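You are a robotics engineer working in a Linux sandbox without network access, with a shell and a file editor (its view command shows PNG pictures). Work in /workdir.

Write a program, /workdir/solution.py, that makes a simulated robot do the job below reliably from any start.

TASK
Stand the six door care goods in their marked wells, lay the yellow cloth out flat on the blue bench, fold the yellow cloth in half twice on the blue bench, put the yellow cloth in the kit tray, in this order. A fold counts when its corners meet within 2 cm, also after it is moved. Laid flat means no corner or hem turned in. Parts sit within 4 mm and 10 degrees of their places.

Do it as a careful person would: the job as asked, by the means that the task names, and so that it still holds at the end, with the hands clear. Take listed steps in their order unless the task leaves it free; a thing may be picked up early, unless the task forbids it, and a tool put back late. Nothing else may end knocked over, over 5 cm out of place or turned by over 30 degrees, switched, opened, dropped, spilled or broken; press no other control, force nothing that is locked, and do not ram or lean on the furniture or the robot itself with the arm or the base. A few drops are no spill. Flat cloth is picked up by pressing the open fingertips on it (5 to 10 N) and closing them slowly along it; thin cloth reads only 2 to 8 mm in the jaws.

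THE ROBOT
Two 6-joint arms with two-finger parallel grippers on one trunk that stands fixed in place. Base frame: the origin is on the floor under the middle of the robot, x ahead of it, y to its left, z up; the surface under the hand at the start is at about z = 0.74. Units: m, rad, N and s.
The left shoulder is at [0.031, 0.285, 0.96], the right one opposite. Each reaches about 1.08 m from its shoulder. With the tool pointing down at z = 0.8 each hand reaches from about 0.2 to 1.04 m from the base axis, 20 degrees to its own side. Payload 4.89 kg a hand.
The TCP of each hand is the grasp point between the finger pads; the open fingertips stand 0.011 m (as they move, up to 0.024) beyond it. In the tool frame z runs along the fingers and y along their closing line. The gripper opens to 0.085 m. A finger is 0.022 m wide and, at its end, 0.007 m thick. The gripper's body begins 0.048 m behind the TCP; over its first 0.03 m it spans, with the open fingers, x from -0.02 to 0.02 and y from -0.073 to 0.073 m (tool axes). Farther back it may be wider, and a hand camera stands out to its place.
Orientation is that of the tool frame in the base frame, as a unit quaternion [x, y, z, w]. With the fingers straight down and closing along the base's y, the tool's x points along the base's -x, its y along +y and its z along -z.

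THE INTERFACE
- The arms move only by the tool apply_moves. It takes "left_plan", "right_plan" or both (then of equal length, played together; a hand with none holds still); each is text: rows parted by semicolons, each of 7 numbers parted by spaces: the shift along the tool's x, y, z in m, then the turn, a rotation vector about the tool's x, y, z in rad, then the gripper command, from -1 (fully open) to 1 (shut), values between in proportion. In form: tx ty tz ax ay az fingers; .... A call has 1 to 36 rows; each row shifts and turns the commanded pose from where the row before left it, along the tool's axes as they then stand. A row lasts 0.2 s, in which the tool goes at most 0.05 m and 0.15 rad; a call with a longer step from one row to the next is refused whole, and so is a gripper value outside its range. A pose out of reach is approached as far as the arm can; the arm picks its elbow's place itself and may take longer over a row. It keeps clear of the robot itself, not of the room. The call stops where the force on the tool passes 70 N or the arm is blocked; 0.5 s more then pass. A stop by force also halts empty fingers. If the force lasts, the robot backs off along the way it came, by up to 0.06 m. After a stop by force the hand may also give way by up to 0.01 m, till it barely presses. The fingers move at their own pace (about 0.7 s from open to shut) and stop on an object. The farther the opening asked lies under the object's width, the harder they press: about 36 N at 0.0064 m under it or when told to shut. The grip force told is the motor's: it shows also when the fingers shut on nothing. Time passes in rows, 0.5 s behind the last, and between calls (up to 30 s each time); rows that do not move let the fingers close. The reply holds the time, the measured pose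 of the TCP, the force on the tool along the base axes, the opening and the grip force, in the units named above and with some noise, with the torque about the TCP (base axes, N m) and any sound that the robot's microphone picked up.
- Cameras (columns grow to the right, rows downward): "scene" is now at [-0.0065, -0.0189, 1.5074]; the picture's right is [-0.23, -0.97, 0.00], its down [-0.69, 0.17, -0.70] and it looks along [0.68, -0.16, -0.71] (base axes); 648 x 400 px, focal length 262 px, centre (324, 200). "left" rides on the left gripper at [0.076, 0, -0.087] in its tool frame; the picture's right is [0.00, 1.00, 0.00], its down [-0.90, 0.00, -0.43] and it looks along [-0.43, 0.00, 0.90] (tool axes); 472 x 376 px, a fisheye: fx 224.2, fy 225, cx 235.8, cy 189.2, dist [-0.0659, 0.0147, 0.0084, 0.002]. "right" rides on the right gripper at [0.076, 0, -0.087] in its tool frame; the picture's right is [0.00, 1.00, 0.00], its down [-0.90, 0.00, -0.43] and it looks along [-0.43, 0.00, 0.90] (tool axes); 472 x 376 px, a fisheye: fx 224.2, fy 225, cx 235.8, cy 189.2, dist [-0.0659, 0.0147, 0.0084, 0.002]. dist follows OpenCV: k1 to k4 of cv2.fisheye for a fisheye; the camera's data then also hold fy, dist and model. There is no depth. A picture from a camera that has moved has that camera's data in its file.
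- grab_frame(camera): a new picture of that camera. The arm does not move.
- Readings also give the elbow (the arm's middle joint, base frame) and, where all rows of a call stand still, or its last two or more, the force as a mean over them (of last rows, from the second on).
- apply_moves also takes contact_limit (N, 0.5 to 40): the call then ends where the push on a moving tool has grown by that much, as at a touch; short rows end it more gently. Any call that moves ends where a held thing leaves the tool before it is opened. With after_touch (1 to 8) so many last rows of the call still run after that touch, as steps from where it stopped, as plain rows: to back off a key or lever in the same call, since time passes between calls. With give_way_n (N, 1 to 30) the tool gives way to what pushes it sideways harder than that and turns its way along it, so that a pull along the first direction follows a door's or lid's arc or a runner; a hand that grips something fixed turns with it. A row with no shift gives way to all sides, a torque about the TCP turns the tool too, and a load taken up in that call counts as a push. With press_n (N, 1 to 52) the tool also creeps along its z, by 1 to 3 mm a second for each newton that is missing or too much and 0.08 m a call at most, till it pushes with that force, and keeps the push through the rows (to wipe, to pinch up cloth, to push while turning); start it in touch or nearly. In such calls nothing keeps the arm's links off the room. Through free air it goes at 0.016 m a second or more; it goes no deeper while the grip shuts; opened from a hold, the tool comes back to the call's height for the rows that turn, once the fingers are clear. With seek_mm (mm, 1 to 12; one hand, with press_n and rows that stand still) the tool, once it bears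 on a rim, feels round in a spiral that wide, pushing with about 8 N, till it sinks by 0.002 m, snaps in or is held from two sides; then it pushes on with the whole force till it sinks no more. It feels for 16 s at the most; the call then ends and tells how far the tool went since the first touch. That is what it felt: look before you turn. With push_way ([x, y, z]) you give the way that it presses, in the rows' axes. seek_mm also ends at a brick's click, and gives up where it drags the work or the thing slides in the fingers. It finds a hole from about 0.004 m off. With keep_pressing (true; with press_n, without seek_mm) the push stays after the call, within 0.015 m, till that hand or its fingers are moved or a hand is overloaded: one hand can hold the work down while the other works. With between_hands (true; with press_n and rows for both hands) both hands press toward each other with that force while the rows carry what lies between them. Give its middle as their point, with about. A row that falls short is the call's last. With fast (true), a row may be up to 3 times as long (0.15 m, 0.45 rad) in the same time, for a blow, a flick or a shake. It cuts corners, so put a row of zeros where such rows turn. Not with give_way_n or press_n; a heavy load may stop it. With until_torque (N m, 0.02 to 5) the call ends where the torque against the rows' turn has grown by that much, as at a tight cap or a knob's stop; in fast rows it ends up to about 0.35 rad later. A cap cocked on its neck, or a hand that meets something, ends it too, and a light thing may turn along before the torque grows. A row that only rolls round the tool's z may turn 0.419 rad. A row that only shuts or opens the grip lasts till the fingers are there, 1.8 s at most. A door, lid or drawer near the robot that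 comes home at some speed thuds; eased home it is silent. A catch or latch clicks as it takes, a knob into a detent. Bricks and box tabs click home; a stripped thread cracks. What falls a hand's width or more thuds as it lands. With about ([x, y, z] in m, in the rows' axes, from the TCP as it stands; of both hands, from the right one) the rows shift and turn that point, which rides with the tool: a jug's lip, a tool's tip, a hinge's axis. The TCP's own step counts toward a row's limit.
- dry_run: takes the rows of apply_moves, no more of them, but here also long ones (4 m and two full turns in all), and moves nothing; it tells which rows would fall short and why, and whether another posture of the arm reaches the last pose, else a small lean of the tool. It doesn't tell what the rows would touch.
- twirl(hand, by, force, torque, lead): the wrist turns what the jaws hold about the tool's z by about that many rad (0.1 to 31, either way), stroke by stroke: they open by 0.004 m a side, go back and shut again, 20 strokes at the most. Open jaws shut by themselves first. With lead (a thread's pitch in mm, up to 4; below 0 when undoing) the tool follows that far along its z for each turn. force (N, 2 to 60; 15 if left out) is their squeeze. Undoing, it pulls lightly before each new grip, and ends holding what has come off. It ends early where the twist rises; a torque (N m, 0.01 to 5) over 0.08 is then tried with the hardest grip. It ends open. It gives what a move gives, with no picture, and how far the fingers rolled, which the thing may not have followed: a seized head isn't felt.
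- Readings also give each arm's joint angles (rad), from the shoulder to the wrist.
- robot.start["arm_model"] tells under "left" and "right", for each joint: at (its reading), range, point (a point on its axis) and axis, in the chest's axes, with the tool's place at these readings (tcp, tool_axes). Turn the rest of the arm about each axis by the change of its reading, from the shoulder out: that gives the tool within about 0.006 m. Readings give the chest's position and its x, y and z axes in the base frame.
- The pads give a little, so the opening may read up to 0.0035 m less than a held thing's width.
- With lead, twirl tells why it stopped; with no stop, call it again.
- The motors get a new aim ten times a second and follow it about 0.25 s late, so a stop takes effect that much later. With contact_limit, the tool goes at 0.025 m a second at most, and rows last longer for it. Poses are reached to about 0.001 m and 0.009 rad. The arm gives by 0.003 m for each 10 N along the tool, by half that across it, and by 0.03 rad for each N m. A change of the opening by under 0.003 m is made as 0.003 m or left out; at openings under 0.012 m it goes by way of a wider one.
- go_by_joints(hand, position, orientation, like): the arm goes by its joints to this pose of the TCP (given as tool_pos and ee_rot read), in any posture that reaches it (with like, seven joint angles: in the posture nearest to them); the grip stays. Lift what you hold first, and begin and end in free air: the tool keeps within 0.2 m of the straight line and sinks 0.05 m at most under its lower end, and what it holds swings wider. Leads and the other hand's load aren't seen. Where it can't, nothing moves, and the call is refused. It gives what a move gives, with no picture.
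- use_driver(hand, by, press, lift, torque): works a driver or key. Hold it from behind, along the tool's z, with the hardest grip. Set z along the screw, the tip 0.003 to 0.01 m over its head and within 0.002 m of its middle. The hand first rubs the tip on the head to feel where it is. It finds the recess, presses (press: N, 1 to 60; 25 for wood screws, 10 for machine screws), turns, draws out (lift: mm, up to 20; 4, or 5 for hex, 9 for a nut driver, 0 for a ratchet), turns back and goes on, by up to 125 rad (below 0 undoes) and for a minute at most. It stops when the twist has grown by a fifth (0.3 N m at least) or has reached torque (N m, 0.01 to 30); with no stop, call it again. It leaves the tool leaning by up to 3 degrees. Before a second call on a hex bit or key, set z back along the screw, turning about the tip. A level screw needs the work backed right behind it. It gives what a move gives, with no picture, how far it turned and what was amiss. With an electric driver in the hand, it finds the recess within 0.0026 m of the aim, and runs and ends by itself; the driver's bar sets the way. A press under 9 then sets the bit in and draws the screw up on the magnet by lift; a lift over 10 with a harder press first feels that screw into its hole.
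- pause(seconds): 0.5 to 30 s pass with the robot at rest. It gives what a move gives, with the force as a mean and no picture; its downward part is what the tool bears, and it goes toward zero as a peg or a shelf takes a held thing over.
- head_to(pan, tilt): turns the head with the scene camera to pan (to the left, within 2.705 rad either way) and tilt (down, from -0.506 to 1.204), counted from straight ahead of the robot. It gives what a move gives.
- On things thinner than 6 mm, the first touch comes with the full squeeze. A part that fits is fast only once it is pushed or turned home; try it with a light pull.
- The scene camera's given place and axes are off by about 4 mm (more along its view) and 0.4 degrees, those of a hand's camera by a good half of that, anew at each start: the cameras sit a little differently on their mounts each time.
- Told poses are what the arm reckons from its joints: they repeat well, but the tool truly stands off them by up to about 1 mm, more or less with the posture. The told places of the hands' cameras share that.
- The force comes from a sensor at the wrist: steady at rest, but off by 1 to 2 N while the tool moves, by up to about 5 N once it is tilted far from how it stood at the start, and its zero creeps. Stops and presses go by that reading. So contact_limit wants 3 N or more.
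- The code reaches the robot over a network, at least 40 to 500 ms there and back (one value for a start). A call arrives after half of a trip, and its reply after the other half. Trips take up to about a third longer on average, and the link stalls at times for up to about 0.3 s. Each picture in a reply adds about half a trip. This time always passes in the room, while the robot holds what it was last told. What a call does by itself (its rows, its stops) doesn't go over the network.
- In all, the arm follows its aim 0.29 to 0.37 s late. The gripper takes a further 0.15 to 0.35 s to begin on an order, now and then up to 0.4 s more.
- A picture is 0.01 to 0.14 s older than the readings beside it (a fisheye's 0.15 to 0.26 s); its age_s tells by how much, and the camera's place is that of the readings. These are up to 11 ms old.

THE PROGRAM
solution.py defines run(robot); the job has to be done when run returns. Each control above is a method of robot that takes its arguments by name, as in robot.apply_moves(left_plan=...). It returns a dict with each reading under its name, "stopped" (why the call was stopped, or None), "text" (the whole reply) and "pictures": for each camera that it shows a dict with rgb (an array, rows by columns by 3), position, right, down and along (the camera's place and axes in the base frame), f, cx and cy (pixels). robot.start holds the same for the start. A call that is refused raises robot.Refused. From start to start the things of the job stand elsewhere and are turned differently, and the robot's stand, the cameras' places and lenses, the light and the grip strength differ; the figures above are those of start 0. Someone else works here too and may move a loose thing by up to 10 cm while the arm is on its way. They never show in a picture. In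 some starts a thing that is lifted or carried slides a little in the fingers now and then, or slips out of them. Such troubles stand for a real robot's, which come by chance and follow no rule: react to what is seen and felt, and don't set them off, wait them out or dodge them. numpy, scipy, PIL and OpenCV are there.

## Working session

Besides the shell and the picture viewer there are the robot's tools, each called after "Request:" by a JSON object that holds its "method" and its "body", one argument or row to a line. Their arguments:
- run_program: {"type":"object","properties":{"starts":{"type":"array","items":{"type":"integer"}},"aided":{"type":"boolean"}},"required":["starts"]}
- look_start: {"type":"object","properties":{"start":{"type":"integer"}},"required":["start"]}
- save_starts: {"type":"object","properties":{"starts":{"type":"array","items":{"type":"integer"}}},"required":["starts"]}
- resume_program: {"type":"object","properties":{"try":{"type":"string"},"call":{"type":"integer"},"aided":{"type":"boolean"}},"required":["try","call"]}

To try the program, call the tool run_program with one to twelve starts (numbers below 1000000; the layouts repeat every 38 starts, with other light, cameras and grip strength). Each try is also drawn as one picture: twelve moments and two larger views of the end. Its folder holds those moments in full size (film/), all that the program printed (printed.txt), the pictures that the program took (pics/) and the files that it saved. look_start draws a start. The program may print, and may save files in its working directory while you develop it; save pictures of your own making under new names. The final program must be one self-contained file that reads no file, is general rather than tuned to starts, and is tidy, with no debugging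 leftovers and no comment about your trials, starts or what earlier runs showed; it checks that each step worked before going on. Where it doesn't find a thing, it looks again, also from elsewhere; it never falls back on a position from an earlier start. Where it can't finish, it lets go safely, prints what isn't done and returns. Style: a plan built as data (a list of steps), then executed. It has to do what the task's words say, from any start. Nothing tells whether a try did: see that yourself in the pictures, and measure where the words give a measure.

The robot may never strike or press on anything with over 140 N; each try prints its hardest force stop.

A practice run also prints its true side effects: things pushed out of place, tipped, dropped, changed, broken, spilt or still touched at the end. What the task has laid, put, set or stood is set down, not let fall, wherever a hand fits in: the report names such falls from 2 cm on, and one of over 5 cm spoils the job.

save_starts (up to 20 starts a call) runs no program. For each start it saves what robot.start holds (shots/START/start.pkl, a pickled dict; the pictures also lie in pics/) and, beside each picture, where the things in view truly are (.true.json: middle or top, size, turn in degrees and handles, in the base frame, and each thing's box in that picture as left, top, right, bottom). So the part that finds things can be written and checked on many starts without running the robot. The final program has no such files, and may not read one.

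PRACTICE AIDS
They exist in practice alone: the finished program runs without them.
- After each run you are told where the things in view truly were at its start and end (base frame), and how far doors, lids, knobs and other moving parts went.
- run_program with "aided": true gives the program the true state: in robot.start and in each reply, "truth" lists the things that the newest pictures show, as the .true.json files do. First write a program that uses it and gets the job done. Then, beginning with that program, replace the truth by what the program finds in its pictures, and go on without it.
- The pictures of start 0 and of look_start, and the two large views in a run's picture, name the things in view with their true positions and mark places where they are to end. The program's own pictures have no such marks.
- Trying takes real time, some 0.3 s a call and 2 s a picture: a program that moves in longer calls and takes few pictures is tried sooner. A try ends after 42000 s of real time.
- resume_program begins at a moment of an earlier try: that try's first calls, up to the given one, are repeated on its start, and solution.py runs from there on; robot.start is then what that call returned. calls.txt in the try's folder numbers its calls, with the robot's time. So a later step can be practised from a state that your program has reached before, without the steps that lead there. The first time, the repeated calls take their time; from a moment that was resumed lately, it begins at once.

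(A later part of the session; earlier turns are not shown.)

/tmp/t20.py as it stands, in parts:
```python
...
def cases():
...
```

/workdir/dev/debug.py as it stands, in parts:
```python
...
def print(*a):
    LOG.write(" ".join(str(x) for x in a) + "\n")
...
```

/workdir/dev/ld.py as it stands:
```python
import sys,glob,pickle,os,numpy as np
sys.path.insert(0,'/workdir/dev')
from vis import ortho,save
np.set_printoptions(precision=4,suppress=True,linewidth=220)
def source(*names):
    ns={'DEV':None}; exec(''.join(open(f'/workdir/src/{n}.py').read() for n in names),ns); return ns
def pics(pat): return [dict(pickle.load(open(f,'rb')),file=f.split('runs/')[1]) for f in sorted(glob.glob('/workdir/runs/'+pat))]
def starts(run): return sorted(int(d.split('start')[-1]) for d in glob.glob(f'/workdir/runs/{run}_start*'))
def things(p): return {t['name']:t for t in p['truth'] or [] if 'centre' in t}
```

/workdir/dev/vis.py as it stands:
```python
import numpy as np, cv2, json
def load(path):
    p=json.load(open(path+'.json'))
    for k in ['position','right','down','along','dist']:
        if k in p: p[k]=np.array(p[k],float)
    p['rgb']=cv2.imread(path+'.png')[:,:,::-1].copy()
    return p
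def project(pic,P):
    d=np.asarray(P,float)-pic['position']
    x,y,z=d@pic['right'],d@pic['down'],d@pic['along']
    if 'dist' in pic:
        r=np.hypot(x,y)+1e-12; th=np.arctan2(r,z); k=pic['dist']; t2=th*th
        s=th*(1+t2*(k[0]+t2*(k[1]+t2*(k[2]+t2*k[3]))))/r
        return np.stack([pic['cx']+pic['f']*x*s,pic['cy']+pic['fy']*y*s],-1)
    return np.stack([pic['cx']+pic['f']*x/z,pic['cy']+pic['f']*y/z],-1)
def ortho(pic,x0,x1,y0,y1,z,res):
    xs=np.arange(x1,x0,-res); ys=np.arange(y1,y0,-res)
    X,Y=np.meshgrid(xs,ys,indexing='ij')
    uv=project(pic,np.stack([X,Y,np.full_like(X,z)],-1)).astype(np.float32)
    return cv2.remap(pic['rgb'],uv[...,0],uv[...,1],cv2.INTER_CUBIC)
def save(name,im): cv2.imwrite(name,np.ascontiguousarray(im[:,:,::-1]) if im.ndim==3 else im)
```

```bash
cd /workdir && cat dev/miss.py; cat /tmp/t20.py; cat /tmp/t10.py; cat /tmp/t11.py
```

```text
import sys,re; sys.path.insert(0,'/workdir/dev')
from ld import *
run=sys.argv[1]; W=dict(white=.095,beige=.064,red=.033,brown=.002,door=-.035,green=-.082); H=dict(door=.0405,green=.0175)
num=lambda s:np.array(re.findall(r'-?\d+\.?\d*(?:e-?\d+)?',s),float)
A=[]
for s in starts(run):
    L=open(f'/workdir/runs/{run}_start{s}/log.txt').read().split('\n'); out=[]; tray=None
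    for i,l in enumerate(L):
        if l.startswith('THING') and 'kit tray' in l: tray=num(l.split('kit tray')[1])
        if l.startswith('HOVER'): name=l.split()[1]; hov=num(l.split(']')[0])
        if l.startswith('WELL ['):
            n=num(l); well,foot,true=n[:3],n[4:7],n[7:10]; true=true-[0,0,H.get(name,.0275)]
            ew=well[:2]-tray[:2]-[.105,W[name]]; ef=foot-true
            k=0
            for m in L[i+1:]:
                if m.startswith('INSERT'): k+=1; last=num(m)
                if m.startswith('=='): break
            A.append((s,list(W).index(name),*ew,*ef,k)); out.append(f"{name[:3]} w{np.round(ew*1000,1)} f{np.round(ef*1000,1)} t{n[10]:.0f} k{k}".replace('  ',' '))
    print(s,' | '.join(out))
A=np.array(A); A[:,2:7]*=1000
print('well',A[:,2:4].mean(0),'foot',A[:,4:7].mean(0),'miss',(A[:,2:4]-A[:,4:6]).mean(0),(A[:,2:4]-A[:,4:6]).std(0))
for k,n in enumerate(W): B=A[A[:,1]==k]; print(n,len(B),'well',B[:,2:4].mean(0).round(2),'foot',B[:,4:7].mean(0).round(2),'tries',B[:,7])
import sys; sys.path.insert(0,'/workdir/dev')
from ld import *
import cv2
ns=source('a_view','b_rig','c_find'); globals().update(ns)
def cases():
    for s in starts('023'):
        P=[p for p in pics(f'023_start{s}/d*_right.pkl') if '_ref_' in p['file'] or '_drop' in p['file']]
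        for k in range(3,len(P),3):
            word=P[k]['file'].split('_drop')[1].split('_')[0]
            good=[g for g in (*STICKS,BOTTLE,TIN) if g.name.startswith(word)][0]
            T={}
            for p in P[k:k+3]: T.update(things(p))
            yield s,good,P[k-3:k],P[k:k+3],T
if __name__=='__main__':
    rows=[]
    for s,good,old,new,T in cases():
        if not good.name.startswith('beige') or good.name not in T or s not in (2,9,28,4,18): continue
        row=[]
        for a,b in zip(old,new):
            A,B=View(a,a['mount']),View(b,b['mount']); u,v=B.pixels(T[good.name]['centre']).astype(int)
            la,lb=(np.log(cv2.GaussianBlur(x.rgb,(0,0),0.8)+8) for x in (A,B))
            cut=lambda im:cv2.resize(cv2.getRectSubPix(np.float32(im),(70,70),(float(u),float(v))),None,fx=2.6,fy=2.6,interpolation=cv2.INTER_CUBIC)
            row+=[cut(B.rgb*1.1),cut(128+(lb-la)*400)]
        rows.append(np.hstack(row))
    save('/workdir/pics/m.png',np.clip(np.vstack(rows),0,255).astype(np.uint8))
import sys,time; sys.path.insert(0,'/workdir/dev')
from ld import *
from multiprocessing import Pool
ns=source('a_view','c_find'); ns['DEV']=1; globals().update(ns)
def one(s):
    T={}; t0=time.time()
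    for p in pics(f'021_start{s}/d001*')+pics(f'021_start{s}/d*_cal*left*'): T.update(things(p))
    P=pics(f'021_start{s}/d*_cal[0-5]_left*'); V=[View(p) for p in P]
    feet=grid(.6,.89,-.05,.62,BENCH,.0025); found=[]; out=f"{s}"
    for g in [TIN,BOTTLE]+STICKS+STICKS[:1]:
        try: found.append(locate(V,g,feet,found))
        except Trouble: found.append(np.zeros(3))
        d={n:np.linalg.norm(found[-1][:2]-t['centre'][:2]) for n,t in T.items()}; n=min(d,key=d.get)
        out+=f" {locate.score:.2f}"+(n[:3] if d[n]<.008 else f"!{found[-1][:2].round(2)}{n[:3]}{d[n]*1000:.0f}")
    miss=[(g.name[:3],T[g.name]['centre'][:2],sum(v.shows(np.array(T[g.name]['centre'])) for v in V)) for g in [TIN,BOTTLE]+STICKS if min(np.linalg.norm(f[:2]-T[g.name]['centre'][:2]) for f in found[:6])>.008]
    return out+f" {miss}"
if __name__=='__main__':
    print(*Pool(2).map(one,starts('021')),sep='\n')
import sys,time,dataclasses; sys.path.insert(0,'/workdir/dev')
from ld import *
ns=source('a_view','c_find'); ns['DEV']=1; globals().update(ns)
MR=pickle.load(open('/tmp/MR.pkl','rb')); G=STICKS+[BOTTLE,TIN]; full={g:[] for g in G}; empty={g:[] for g in G}; H={g:[] for g in G}
for s in starts('021'):
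    ML=pickle.load(open(f'/tmp/ML{s}.pkl','rb')); K={}
    for p in pics(f'021_start{s}/d*'):
        K.update(things(p))
        if 'seated' in p['file']:
            v=View(p,MR[s]); t=K['kit tray']; a=np.radians(t['yaw']+90)
            for g,w in zip(G,Tray.WELLS):
                c=np.array(K[g.name]['centre']); well=at(np.array(t['centre'][:2])+w[0]*heading(a)+w[1]*across(heading(a)),Tray.BLOCK)
                sunk=dataclasses.replace(g,height=g.height-.016,body=g.body-.016)
                if not v.shows(well): continue
                inw=np.linalg.norm((c-well)[:2])<.006
                f=pinpoint(v,sunk,well); (full if inw else empty)[g].append(pinpoint.score)
        if 'hover' in p['file']:
            hand=p['file'].split('_')[-1][:-4]; v=View(p,MR[s] if hand=='right' else ML); tp=np.array(p['now'][hand+'_tool_pos'])
            for g in G:
                c=at(K[g.name]['centre'],BENCH)
                if np.linalg.norm((c-tp)[:2])<.005:
                    f=pinpoint(v,g,c); H[g].append((s,hand[0],round(float(pinpoint.score),2),None if f is None else ((f-c)[:2]*1000).round(1).tolist()))
for g in G:
    print(g.name,'full',np.round(np.percentile(full[g],[0,20,50]),2) if full[g] else None,len(full[g]),'empty',np.round(np.percentile(empty[g],[50,90,100]),2)); print('    ',H[g])
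```

```bash
cd /workdir && cat > /tmp/t30.py <<'E'
import sys; sys.path.insert(0,'/tmp')
from t20 import *
import re
for s,good,old,new,T in cases():
    t=T.get(good.name)
    L=[l for l in open(f'/workdir/runs/023_start{s}/log.txt') if l.startswith('DROP '+good.name)]
    if not L: continue
    sp=np.array(re.findall(r'-?\d+\.\d*',L[0]),float)[:2]-T['kit tray']['centre'][:2]
    if sp[0]>-0.1 or sp[1]>0.05: continue
    print(s,good.name[:5],'from',sp.round(3),L[0].split()[-1],'->',t and ((np.array(t['centre'])-[*T['kit tray']['centre'][:2],0]).round(3),t['yaw'],t['tilt']))
print()
for s,good,old,new,T in cases():
    t=T.get(good.name)
    if t and t['tilt']>5: 
        c=np.array(t['centre'])-[*T['kit tray']['centre'][:2],0]
        if -0.135<c[0]<0.062 and abs(c[1])<0.113: print(s,good.name[:5],c.round(3),t['yaw'],t['tilt'],'gap',round(min(c[0]+0.128,0.062-c[0],0.106-abs(c[1]))-good.radius,3))
E
python /tmp/t30.py
```

```text
1 white from [-0.144 -0.027] True -> (array([-0.149, -0.025,  0.767]), 110.0, 0)
2 green from [-0.118 -0.033] True -> (array([-0.131, -0.032,  0.787]), 81.0, 0)
3 green from [-0.115 -0.034] False -> (array([-0.108, -0.054,  0.766]), 86.0, 89)
4 brown from [-0.124 -0.034] False -> (array([-0.093, -0.032,  0.755]), -90.0, 90)
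6 door  from [-0.124 -0.032] True -> (array([-0.029, -0.05 ,  0.761]), -125.0, 90)
7 white from [-0.145 -0.03 ] False -> (array([-0.151, -0.03 ,  0.767]), -119.0, 0)
8 door  from [-0.119 -0.031] False -> (array([-0.074, -0.03 ,  0.761]), -90.0, 90)
9 brown from [-0.124 -0.032] True -> (array([-0.076, -0.027,  0.755]), -85.0, 90)
18 brown from [-0.122 -0.03 ] True -> (array([-0.091, -0.028,  0.755]), -90.0, 90)
23 brown from [-0.143 -0.032] True -> (array([-0.173, -0.03 ,  0.749]), -90.0, 90)
28 red w from [-0.136 -0.032] False -> (array([-0.171, -0.031,  0.749]), 90.0, 90)

2 door  [-0.031  0.046  0.761] 179.0 90 gap 0.045
3 green [-0.108 -0.054  0.766] 86.0 89 gap 0.0
4 red w [ 0.025 -0.062  0.755] -90.0 90 gap 0.028
4 brown [-0.093 -0.032  0.755] -90.0 90 gap 0.026
6 white [-0.032  0.071  0.755] 180.0 90 gap 0.026
6 door  [-0.029 -0.05   0.761] -125.0 90 gap 0.041
6 brown [0.025 0.082 0.755] 90.0 90 gap 0.015
6 green [ 0.027 -0.059  0.766] -74.0 89 gap 0.015
7 green [ 0.004 -0.058  0.766] 91.0 89 gap 0.028
8 green [-0.024  0.05   0.766] 2.0 89 gap 0.036
8 door  [-0.074 -0.03   0.761] -90.0 90 gap 0.039
8 white [-0.102  0.08   0.755] 47.0 90 gap 0.017
9 brown [-0.076 -0.027  0.755] -85.0 90 gap 0.043
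9 white [0.028 0.079 0.755] -90.0 90 gap 0.018
9 green [-0.03   0.074  0.766] 1.0 89 gap 0.012
9 red w [ 0.027 -0.061  0.755] -90.0 90 gap 0.026
18 brown [-0.091 -0.028  0.755] -90.0 90 gap 0.028
23 green [0.031 0.079 0.766] 91.0 89 gap 0.007
```

```bash
cd /workdir && python dev/miss.py 022 | tail -7; grep -n "BLOCK" /tmp/src_022/c_find.py | head -3; grep -n "BLOCK =" runs/022_start5/solution.py runs/023_start1/solution.py; grep -n "^STICKS\|^BOTTLE" runs/022_start5/solution.py;  grep -n "FLOOR, BLOCK" runs/022_start5/solution.py runs/023_start1/solution.py
```

```text
well [ 1.3158 -1.3123] foot [ 0.2316 -1.2404 -0.2561] miss [ 1.0842 -0.0719] [0.7068 0.58  ]
white 10 well [ 1.22 -1.39] foot [ 0.21 -1.34 -0.13] tries [1. 0. 1. 1. 1. 1. 1. 1. 1. 1.]
beige 9 well [ 1.4  -1.24] foot [ 0.18 -1.19 -0.1 ] tries [1. 3. 1. 1. 1. 1. 3. 1. 5.]
red 10 well [ 1.28 -1.25] foot [ 0.22 -1.05 -0.19] tries [1. 1. 3. 1. 1. 3. 1. 3. 3. 1.]
brown 9 well [ 1.39 -1.22] foot [ 0.31 -1.2  -0.07] tries [1. 1. 1. 1. 1. 1. 3. 3. 1.]
door 9 well [ 1.43 -1.41] foot [ 0.22 -1.66 -0.19] tries [1. 1. 3. 1. 1. 1. 1. 1. 1.]
green 10 well [ 1.2  -1.35] foot [ 0.25 -1.04 -0.82] tries [1. 1. 1. 1. 1. 1. 1. 1. 1. 1.]
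125:    FLOOR, BLOCK, RIM = BENCH + 0.006, BENCH + 0.022, BENCH + 0.03
148:        z = np.where((abs(own) < self.HALF).all(-1), np.where(block, self.BLOCK, self.FLOOR), BENCH)
155:    middles = near(guess, 0.012, 0.001, Tray.BLOCK).reshape(-1, 1, 3)
214:STICKS = [Good(colour + " wax stick", (colour, *WAXES), 0.009, 0.055, 0.055, 0.028) for colour in WAXES]
215:BOTTLE = Good("door oil bottle", ("orange", "beige", "yellow"), 0.015, 0.081, 0.051, 0.032, 0.009)
runs/022_start5/solution.py:320:    FLOOR, BLOCK, RIM = BENCH + 0.006, BENCH + 0.022, BENCH + 0.03
runs/023_start1/solution.py:320:    FLOOR, BLOCK, RIM = BENCH + 0.006, BENCH + 0.022, BENCH + 0.03
```

```bash
cd /workdir && grep -l "left the tool" runs/0{13,17,18,19,20}_*/log.txt; for s in 1 2 3 6 7 9 11 13 14 16 21 27; do echo "-- $s $(grep -E '^(==|TROUBLE|FAILED|SIDE)' runs/020_start$s/log.txt | cut -c1-60 | tr '\n' ' ' | sed 's/== //g')"; done; python dev/rep.py 020; cat dev/rep.py dev/drag.py dev/vec.py dev/strip.py
```

```text
runs/013_start36/log.txt
runs/017_start13/log.txt
runs/018_start36/log.txt
-- 1 heap g0 r1 g1 TROUBLE a hand has missed the cloth or a layer of it r2 g2 TROUBLE a hand has missed the cloth or a layer of it r3 g3 TROUBLE a hand has missed the cloth or a layer of it r4 g4 TROUBLE a hand has missed the cloth or a layer of it r5 g5 TROUBLE a hand has missed the cloth or a layer of it r6 FAILED not flat gfail 
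-- 2 heap g0 r1 g1 r2 g2 r3 gf1 fold1 gturn fold1t gf2 fold2 gstow end 
-- 3 heap g0 r1 g1 r2 g2 r3 gf1 fold1 gturn TROUBLE a hand has missed the cloth or a layer of it fold1 gturn TROUBLE a hand has missed the cloth or a layer of it FAILED twice gfail 
-- 6 heap g0 r1 g1 r2 gf1 fold1 gturn fold1t gf2 fold2 gstow end 
-- 7 heap g0 r1 g1 r2 gf1 fold1 gturn fold1t gf2 fold2 gstow end 
-- 9 heap g0 r1 g1 TROUBLE a hand has missed the cloth or a layer of it r2 g2 r3 gf1 fold1 gturn fold1t gf2 fold2 gstow end 
-- 11 heap g0 r1 g1 r2 gf1 fold1 gturn fold1t gf2 fold2 gstow end 
-- 13 heap g0 r1 g1 r2 gf1 fold1 gturn fold1t gf2 fold2 gstow end 
-- 14 heap g0 r1 g1 r2 gf1 fold1 gturn fold1t gf2 fold2 gstow end 
-- 16 heap g0 r1 g1 r2 g2 r3 gf1 fold1 gturn TROUBLE a hand has missed the cloth or a layer of it fold1 gturn TROUBLE a hand has missed the cloth or a layer of it FAILED twice gfail 
-- 21 heap g0 r1 g1 r2 gf1 fold1 gturn fold1t gf2 fold2 gstow end 
-- 27 heap g0 r1 g1 r2 gf1 fold1 gturn fold1t gf2 fold2 gstow end 
1 g0:0.24 r1:0.72 gdrag:0.75 gbit:0.75 <TROUBLE a hand has missed the cloth or a layer of it> r2:0.75 gdrag:0.75 gbit:0.75 <TROUBLE a hand has missed the cloth or a layer of it> r3:0.75 gdrag:0.75 gbit:0.75 <TROUBLE a hand has missed the cloth or a layer of it> r4:0.75 gdrag:0.75 gbit:0.75 <TROUBLE a hand has missed the cloth or a layer of it> r5:0.75 gdrag:0.75 gbit:0.75 <TROUBLE a hand has missed the cloth or a layer of it> r6:0.75 <FAILED not flat> gfail:0.75
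2 g0:0.32 r1:0.38 g1:0.38 r2:0.53 gdrag:0.56 gbit:0.56 r3:0.99 gdrag:0.97 gbit:0.98 gf1:0.51 gf1:0.51 fold1:4,8 gdrag:0.46 gbit:0.48 fold1t:3,30 gdrag:0.5 gbit:0.49 gf2:0.24 gf2:0.24 fold2:11/11 gdrag:0.25 gbit:0.25 end:13/9
3 g0:0.3 r1:0.66 gdrag:0.61 gbit:0.62 r2:0.97 gdrag:0.96 gbit:0.96 r3:1.0 gdrag:0.98 gbit:0.99 gf1:0.52 gf1:0.52 fold1:1,3 gdrag:0.49 gbit:0.49 <TROUBLE a hand has missed the cloth or a layer of it> fold1:4,10 gdrag:0.42 gbit:0.41 <TROUBLE a hand has missed the cloth or a layer of it> <FAILED twice> gfail:0.41
6 g0:0.3 r1:0.67 gdrag:0.68 gbit:0.68 r2:0.99 gdrag:0.97 gbit:0.98 gf1:0.52 gf1:0.52 fold1:4,9 gdrag:0.49 gbit:0.5 fold1t:1,10 gdrag:0.51 gbit:0.5 gf2:0.28 gf2:0.28 fold2:9/9 gdrag:0.27 gbit:0.26 end:7/7
7 g0:0.33 r1:0.64 gdrag:0.76 gbit:0.76 r2:0.99 gdrag:0.98 gbit:0.98 gf1:0.53 gf1:0.53 fold1:2,5 gdrag:0.5 gbit:0.5 fold1t:159,8 gdrag:0.48 gbit:0.48 gf2:0.35 gf2:0.35 fold2:175/175 gdrag:0.33 gbit:0.33 end:160/160
9 g0:0.27 r1:0.5 gdrag:0.55 gbit:0.55 <TROUBLE a hand has missed the cloth or a layer of it> r2:0.55 gdrag:0.55 gbit:0.55 r3:0.99 gdrag:0.99 gbit:0.99 gf1:0.52 gf1:0.52 fold1:2,9 gdrag:0.48 gbit:0.49 fold1t:2,9 gdrag:0.5 gbit:0.5 gf2:0.27 gf2:0.27 fold2:8/7 gdrag:0.26 gbit:0.26 end:7/7
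11 g0:0.31 r1:0.63 gdrag:0.65 gbit:0.66 r2:0.98 gdrag:0.99 gbit:0.99 gf1:0.52 gf1:0.52 fold1:2,4 gdrag:0.5 gbit:0.52 fold1t:4,6 gdrag:0.52 gbit:0.52 gf2:0.27 gf2:0.27 fold2:10/9 gdrag:0.27 gbit:0.26 end:10/9
13 g0:0.26 r1:0.56 gdrag:0.53 gbit:0.56 r2:1.0 gdrag:0.98 gbit:0.98 gf1:0.51 gf1:0.52 fold1:5,4 gdrag:0.5 gbit:0.51 fold1t:2,6 gdrag:0.5 gbit:0.5 gf2:0.27 gf2:0.27 fold2:9/9 gdrag:0.27 gbit:0.26 end:19/19
14 g0:0.25 r1:0.52 gdrag:0.49 gbit:0.51 r2:1.0 gdrag:0.98 gbit:0.98 gf1:0.52 gf1:0.52 fold1:1,2 gdrag:0.5 gbit:0.52 fold1t:1,5 gdrag:0.5 gbit:0.51 gf2:0.27 gf2:0.27 fold2:4/3 gdrag:0.27 gbit:0.27 end:11/9
16 g0:0.28 r1:0.45 gdrag:0.47 gbit:0.48 r2:0.99 gdrag:0.98 gbit:0.98 r3:1.0 gdrag:0.97 gbit:0.99 gf1:0.5 gf1:0.5 fold1:5,3 gdrag:0.46 gbit:0.47 <TROUBLE a hand has missed the cloth or a layer of it> fold1:17,4 gdrag:0.38 gbit:0.37 <TROUBLE a hand has missed the cloth or a layer of it> <FAILED twice> gfail:0.37
21 g0:0.32 r1:0.78 gdrag:0.86 gbit:0.86 r2:0.99 gdrag:0.99 gbit:0.99 gf1:0.52 gf1:0.52 fold1:6,11 gdrag:0.5 gbit:0.51 fold1t:3,12 gdrag:0.5 gbit:0.5 gf2:0.27 gf2:0.27 fold2:14/14 gdrag:0.27 gbit:0.26 end:25/25
27 g0:0.3 r1:0.5 gdrag:0.51 gbit:0.51 r2:0.98 gdrag:0.98 gbit:0.97 gf1:0.51 gf1:0.51 fold1:4,6 gdrag:0.49 gbit:0.52 fold1t:2,8 gdrag:0.51 gbit:0.51 gf2:0.27 gf2:0.27 fold2:8/8 gdrag:0.27 gbit:0.26 end:4/4
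import sys,glob,re,numpy as np
# rep.py RUN : corner gaps per stage
for d in sorted(glob.glob(f'/workdir/runs/{sys.argv[1]}_start*'),key=lambda d:int(d.split('start')[-1])):
    out=[]
    for l in open(d+'/log.txt'):
        if l.startswith('VARIANT'): out.append(l.strip()[8:])
        m=re.match(r'CLOTH (\S+) (\[\[.*\]\]) (\S+) (\S+)',l)
        if m:
            t=m[1]; K=np.array(eval(m[2])); D=lambda i,j:np.linalg.norm(K[i]-K[j])*1000
            if t.startswith('fold1'):
                a=min([(D(0,3),D(1,2)),(D(0,1),D(3,2))],key=max); out.append(f"{t}:{a[0]:.0f},{a[1]:.0f}")
            elif t.startswith('fold2') or t.startswith('end'):
                out.append(f"{t}:{max(D(i,j) for i in range(4) for j in range(4)):.0f}/{max(np.linalg.norm(K[i,:2]-K[j,:2])*1000 for i in range(4) for j in range(4)):.0f}")
            elif t!='heap': out.append(f"{t}:{m[4]}")
        if l.startswith(('TROUBLE','FAILED','Traceback')): out.append('<'+l.strip()[:110]+'>')
    print(d.split('start')[-1],' '.join(out))
import sys,glob,re,numpy as np
# drag.py RUN: per pick-up, true near corners before / after drag / after bite
np.set_printoptions(precision=0,suppress=True,linewidth=250)
want=sys.argv[2].split(',') if len(sys.argv)>2 else None
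for d in sorted(glob.glob(f'/workdir/runs/{sys.argv[1]}_start*'),key=lambda d:int(d.split('start')[-1])):
    tag=None; prev=None; out=None; press=[]
    for l in open(d+'/log.txt'):
        if l.startswith('=='): tag=l.split()[1]
        if 'press_n' in l:
            m=re.findall(r'[lr] \[([^\]]*)\]',l); press.append([np.array(x.split(),float) for x in m])
        if l.startswith('OUTLINE'): out=np.array(eval(l.split('corners')[1]))
        m=re.match(r'CLOTH (\S+) (\[\[.*\]\]) (\S+) (\S+)',l)
        if m:
            K=np.array(eval(m[2]))
            if m[1]=='gdrag': dr=K; mv=[(press[-1][i][0]-press[-2][i][0])*1000 for i in (0,1)]
            elif m[1]=='gbit':
                if want and tag not in want: continue
                idx=[i for i in np.argsort(-dr[:,1]) if dr[i,0]<0.62]
                f=lambda K:' '.join(f"{(K[i,0]-.59)*1000:4.0f}/{(K[i,2]-.74)*1000:<3.0f}" for i in idx)
                print(d.split('start')[-1].rjust(3),tag.ljust(5),'meas',((out[[0,3],0]-.59)*1000),'true',f(prev),'| move',np.array(mv),'| drag',f(dr),'| bit',f(K))
            else: prev=K
import sys,glob,re,numpy as np
# vec.py RUN : corner offsets (mm) between layers, per stage
np.set_printoptions(precision=0,suppress=True,linewidth=250)
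for d in sorted(glob.glob(f'/workdir/runs/{sys.argv[1]}_start*'),key=lambda d:int(d.split('start')[-1])):
    out=[]; top=None; last=None
    for l in open(d+'/log.txt'):
        m=re.match(r'CLOTH (\S+) (\[\[.*\]\]) (\S+) (\S+)',l)
        if not m: continue
        t=m[1]; K=np.array(eval(m[2]))*1000; f=lambda v:'%3.0f,%3.0f'%(v[0],v[1])
        if t=='gf1':
            top=sorted(np.argsort(-K[:,2])[:2],key=lambda i:-K[i,1]); bot=sorted(set(range(4))-set(top),key=lambda i:-K[i,1])
        if t=='gf2': top2=np.argsort(-K[:,2])[:2]; bot2=np.argsort(-K[:,2])[2:]
        if top is None: continue
        if t in('fold1','fold1t'): out.append(f"{t} L{f(K[top[0]]-K[bot[0]])} R{f(K[top[1]]-K[bot[1]])}")
        if t in('fold2','end'): out.append(f"{t} T-B{f(K[top2].mean(0)-K[bot2].mean(0))} ={max(np.linalg.norm(a-b) for a in K for b in K):2.0f}")
    print(d.split('start')[-1].rjust(3),' | '.join(out))
import sys,glob,pickle; sys.path.insert(0,'/workdir/dev')
from vis import *
# strip.py run starts tags scale
run=sys.argv[1]; starts=sys.argv[2].split(','); tags=sys.argv[3].split(','); res=float(sys.argv[4]); per=int(sys.argv[5]) if len(sys.argv)>5 else 1
rows=[]
for s in starts:
    row=[]
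    for tag in tags:
        fs=sorted(glob.glob(f'/workdir/runs/{run}_start{s}/d*_{tag}_*.pkl'))
        n=len(np.arange(0.98,0.56,-res)); im=np.zeros((n,len(np.arange(0.13,-0.29,-res)),3),np.uint8)
        if fs:
            p=pickle.load(open(fs[-1],'rb')); im=ortho(p,0.56,0.98,-0.29,0.13,0.742,res)
            for t in p['truth'] or []:
                if t['name']=='yellow cloth':
                    for i,c in enumerate(t['own_corners']): cv2.circle(im,(int((0.13-c[1])/res),int((0.98-c[0])/res)),2,[(255,0,0),(0,160,0),(0,0,255),(0,0,0)][i],-1)
                    cv2.putText(im,f"{s} {tag} {t['lies_open']}",(2,12),0,0.45,(255,255,255),1)
        row.append(im)
    rows.append(np.hstack(row))
while len(rows)%per: rows.append(rows[0]*0)
save('/workdir/pics/m.png',np.vstack([np.hstack(rows[i:i+per]) for i in range(0,len(rows),per)]))
```

```bash
cd /workdir && for r in 013_start36 017_start13 018_start36; do grep -B2 -m1 "left the tool" runs/$r/log.txt | cut -c1-230; echo; done; python dev/drag.py 020 g1,g2,gturn | cut -c1-200; python dev/vec.py 020
```

```text
  t=33.0 l [0.8347 0.0566 0.7657] e2.2 w=0.0020 g=2.9 F=[-2.0, -0.2, 7.8] r [ 0.8137 -0.054   0.7668] e2.7 w=0.0075 g=18.7 F=[-2.2, -0.5, 6.8] {'press_n': 7}  (107s)
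  t=35.6 l [ 0.7917 -0.0338  1.078 ] e2.9 w=0.0020 g=2.9 F=[-0.9, -0.8, 0.2] r [ 0.7917 -0.1451  1.0767] e4.1 w=0.0031 g=24.5 F=[0.8, -0.5, -0.2]   (40s)
  t=40.4 l [0.792  0.0656 1.0777] e38.8 w=0.0007 g=0.0 F=[-0.9, -0.8, 0.5] r [ 0.7912 -0.2446  1.0793] e39.7 w=0.0031 g=24.8 F=[0.5, -0.3, -0.2] {'contact_limit': 3} {'stopped': 'stopped in row 3 (left hand): the held thing left t

  t=119.8 l [0.5782 0.0368 0.7681] e0.5 w=0.0506 g=0.1 F=[-0.2, 0.0, 0.6] r [ 0.5771 -0.2167  0.7677] e0.9 w=0.0499 g=0.1 F=[1.8, 2.5, 2.4]   (7s)
  t=122.0 l [0.5652 0.0376 0.7524] e0.7 w=0.0016 g=20.8 F=[0.2, -0.1, 1.1] r [ 0.5659 -0.217   0.7525] e0.9 w=0.0102 g=20.6 F=[2.1, 2.5, 2.6]   (19s)
  t=123.0 r [ 0.5659 -0.217   0.7525] e0.0 w=0.0102 g=19.9 F=[2.2, 2.3, 2.7]  {'stopped': 'stopped in row 2 (right hand): the held thing left the tool; the commanded pose is now the measured one'} (9s)

  t=23.2 l [0.8288 0.0626 0.7693] e0.6 w=0.0439 g=0.1 F=[-0.3, -0.5, 0.7] r [ 0.807  -0.0583  0.7688] e0.8 w=0.0449 g=0.0 F=[0.1, 0.1, 0.1]   (6s)
  t=25.1 l [0.8288 0.0601 0.7637] e6.1 w=0.0449 g=1.3 F=[-2.2, 2.1, 9.2] r [ 0.8076 -0.0564  0.7642] e5.0 w=0.0452 g=1.5 F=[-1.4, -4.6, 7.8] {'press_n': 7}  (13s)
  t=28.3 l [0.8278 0.0604 0.7662] e2.7 w=0.0105 g=0.0 F=[-1.1, -0.4, 0.9] r [ 0.8069 -0.056   0.7665] e2.4 w=0.0105 g=1.3 F=[-0.7, -0.3, 3.4] {'press_n': 7} {'stopped': 'stopped in row 3 (left hand): the held thing left the tool; 

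  1 g1    meas [86. 73.] true   95/1     82/1   | move [-106.  -88.] | drag  -13/-2    -6/1   | bit  -10/14    -4/1  
  1 g2    meas [-19. -14.] true  -13/-2    -4/1   | move [-0. -0.] | drag  -13/-2    -5/1   | bit  -10/14    -4/1  
  2 g2    meas [ 71. -37.] true   61/1    -13/-7  | move [-70. -16.] | drag  -10/-1   -12/-27 | bit   -7/12     1/7  
  2 gturn meas [ 7. 11.] true    6/1      2/1      9/1      5/6   | move [-28. -33.] | drag  -19/-11  -17/-18   -6/-19  -18/-20 | bit  -22/19   -15/16     5/5    -25/21 
  3 g1    meas [ 98. 112.] true  129/1    113/1   | move [-143. -127.] | drag    3/-33  -11/-7  | bit   -1/-5   -12/15 
  3 g2    meas [46. 12.] true   42/2      9/1   | move [-58. -28.] | drag  -17/-1   -15/-11 | bit  -13/15   -17/16 
  3 gturn meas [10. 21.] true    5/1      5/2     19/1     17/3   | move [-32. -40.] | drag   -9/-27   -9/-26  -13/-15  -21/-11 | bit   -9/-27   -4/-4   -19/18   -23/20 
  3 gturn meas [  5. -18.] true   -8/-24   -8/-28  -13/-16  -22/-11 | move [-25.  -5.] | drag   -8/-51   -6/-55   -6/-25  -16/-24 | bit   -6/-18    1/-53   -3/-27  -14/-26
  6 g1    meas [104.  62.] true  109/1     75/1   | move [-123.  -89.] | drag  -14/-4   -12/-6  | bit  -12/15   -11/14 
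  6 gturn meas [10.  4.] true   11/1      7/1      5/2      5/1   | move [-31. -26.] | drag  -15/-11  -18/-13  -21/-6   -16/-12 | bit  -17/16   -21/19   -20/18   -18/17 
  7 g1    meas [107.  77.] true  121/1     87/1   | move [-133. -104.] | drag  -15/-2   -14/-7  | bit  -12/16   -12/14 
  7 gturn meas [10.  7.] true   12/1     12/2      6/1      6/1   | move [-37. -29.] | drag  -15/-21  -16/-20  -20/-9   -16/-12 | bit  -14/-24   -5/12   -20/19   -19/18 
  9 g1    meas [148.  69.] true  152/1     70/1   | move [-161.  -94.] | drag   -2/1    -24/-5  | bit   -2/1    -20/18 
  9 g2    meas [  2. -19.] true   -2/1    -23/-5  | move [-15.   0.] | drag  -13/0    -23/-6  | bit  -10/12   -20/18 
  9 gturn meas [ 9. 14.] true    7/1      6/1     14/2      9/1   | move [-31. -36.] | drag  -16/-16  -17/-16  -15/-15  -15/-21 | bit  -22/18   -23/19   -21/19     0/9  
 11 g1    meas [ 89. 111.] true  117/3    113/1   | move [-134. -129.] | drag  -17/-3   -13/-8  | bit  -14/15   -12/15 
 11 gturn meas [14. 10.] true   11/2     13/1      8/1      9/1   | move [-35. -31.] | drag  -20/-12  -18/-13  -20/-11  -18/-12 | bit  -22/19   -19/17   -21/19   -20/18 
 13 g1    meas [141.  81.] true  157/1    107/6   | move [-168. -125.] | drag  -13/-6   -13/-9  | bit  -13/15   -14/15 
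 13 gturn meas [18. 11.] true   17/1     12/1     11/2      7/1   | move [-39. -33.] | drag  -17/-13  -21/-15  -20/-9   -21/-17 | bit  -19/18   -24/21   -23/21   -20/19 
 14 g1    meas [208. 113.] true  216/1    128/1   | move [-227. -152.] | drag  -16/-11  -14/-12 | bit  -18/17   -20/17 
 14 gturn meas [15. 10.] true   12/1     11/1     10/2      8/1   | move [-36. -31.] | drag  -17/-15  -19/-16  -20/-6   -18/-12 | bit  -19/18   -22/20   -18/17   -20/17 
 16 g1    meas [111. 130.] true  130/6    127/1   | move [-150. -148.] | drag  -21/-5   -18/-11 | bit  -18/17   -20/19 
 16 g2    meas [23. 28.] true   22/2     25/7   | move [-44. -43.] | drag  -18/-11  -17/-4  | bit  -17/16   -15/16 
 16 gturn meas [21. 24.] true   16/2     20/1     18/1     15/1   | move [-43. -45.] | drag  -20/-16  -14/-19  -12/-26  -14/-25 | bit  -29/21    -1/7    -10/-27  -14/-26
 16 gturn meas [-3.  2.] true  -19/-23   -2/-23  -10/-27  -14/-26 | move [-19. -22.] | drag  -12/-44    4/-38  -13/-50  -16/-48 | bit  -17/-9     7/-40   -4/-20   -7/-18
 21 g1    meas [71. 56.] true   78/1     65/1   | move [-93. -80.] | drag  -14/-2   -12/-6  | bit  -11/14   -11/14 
 21 gturn meas [9. 6.] true   11/1      8/2     14/9      6/1   | move [-30. -28.] | drag  -16/-10  -18/-10  -15/4    -17/-11 | bit  -17/16   -20/18   -13/14   -18/16 
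 27 g1    meas [126. 119.] true  139/1    126/2   | move [-134. -140.] | drag    7/1    -13/-1  | bit    9/2     -9/13 
 27 gturn meas [16.  8.] true   13/3     16/1      8/3      7/1   | move [-37. -30.] | drag  -18/-15  -14/-15  -21/-6   -18/-12 | bit  -21/19   -17/16   -19/18   -19/18 
  1 
  2 fold1 L  4,  2 R -4, -4 | fold1t L -2,  2 R  1,-11 | fold2 T-B -6, -5 =11 | end T-B -4, -3 =13
  3 fold1 L  0,  0 R -2,  0 | fold1 L  0, -1 R -9,  0
  6 fold1 L -4, -2 R  0,  9 | fold1t L  1, -1 R-10,  0 | fold2 T-B -6, -1 = 9 | end T-B -2,  0 = 7
  7 fold1 L  0, -2 R  0,  5 | fold1t L-149,-55 R -8,  1 | fold2 T-B-36,-124 =175 | end T-B-32,-55 =160
  9 fold1 L -1, -2 R  5,  7 | fold1t L  1,  2 R -8,  1 | fold2 T-B -2,  1 = 8 | end T-B  2,  4 = 7
 11 fold1 L -2,  1 R -1,  4 | fold1t L -3,  2 R -6,  0 | fold2 T-B -6,  4 =10 | end T-B -4,  5 =10
 13 fold1 L -5, -2 R  4,  1 | fold1t L -2,  0 R -6, -1 | fold2 T-B  1, -6 = 9 | end T-B  8, -6 =19
 14 fold1 L -1, -1 R  2,  1 | fold1t L  0,  1 R -4,  3 | fold2 T-B -2,  0 = 4 | end T-B  4,  2 =11
 16 fold1 L -4,  3 R -3,  0 | fold1 L-17,  4 R -4, -1
 21 fold1 L -3, -5 R  8,  2 | fold1t L  3,  0 R -5,  8 | fold2 T-B  2, -9 =14 | end T-B 10, -9 =25
 27 fold1 L -3,  0 R  1,  6 | fold1t L -1,  1 R -7,  2 | fold2 T-B -6,  2 = 8 | end T-B -2,  2 = 4
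```

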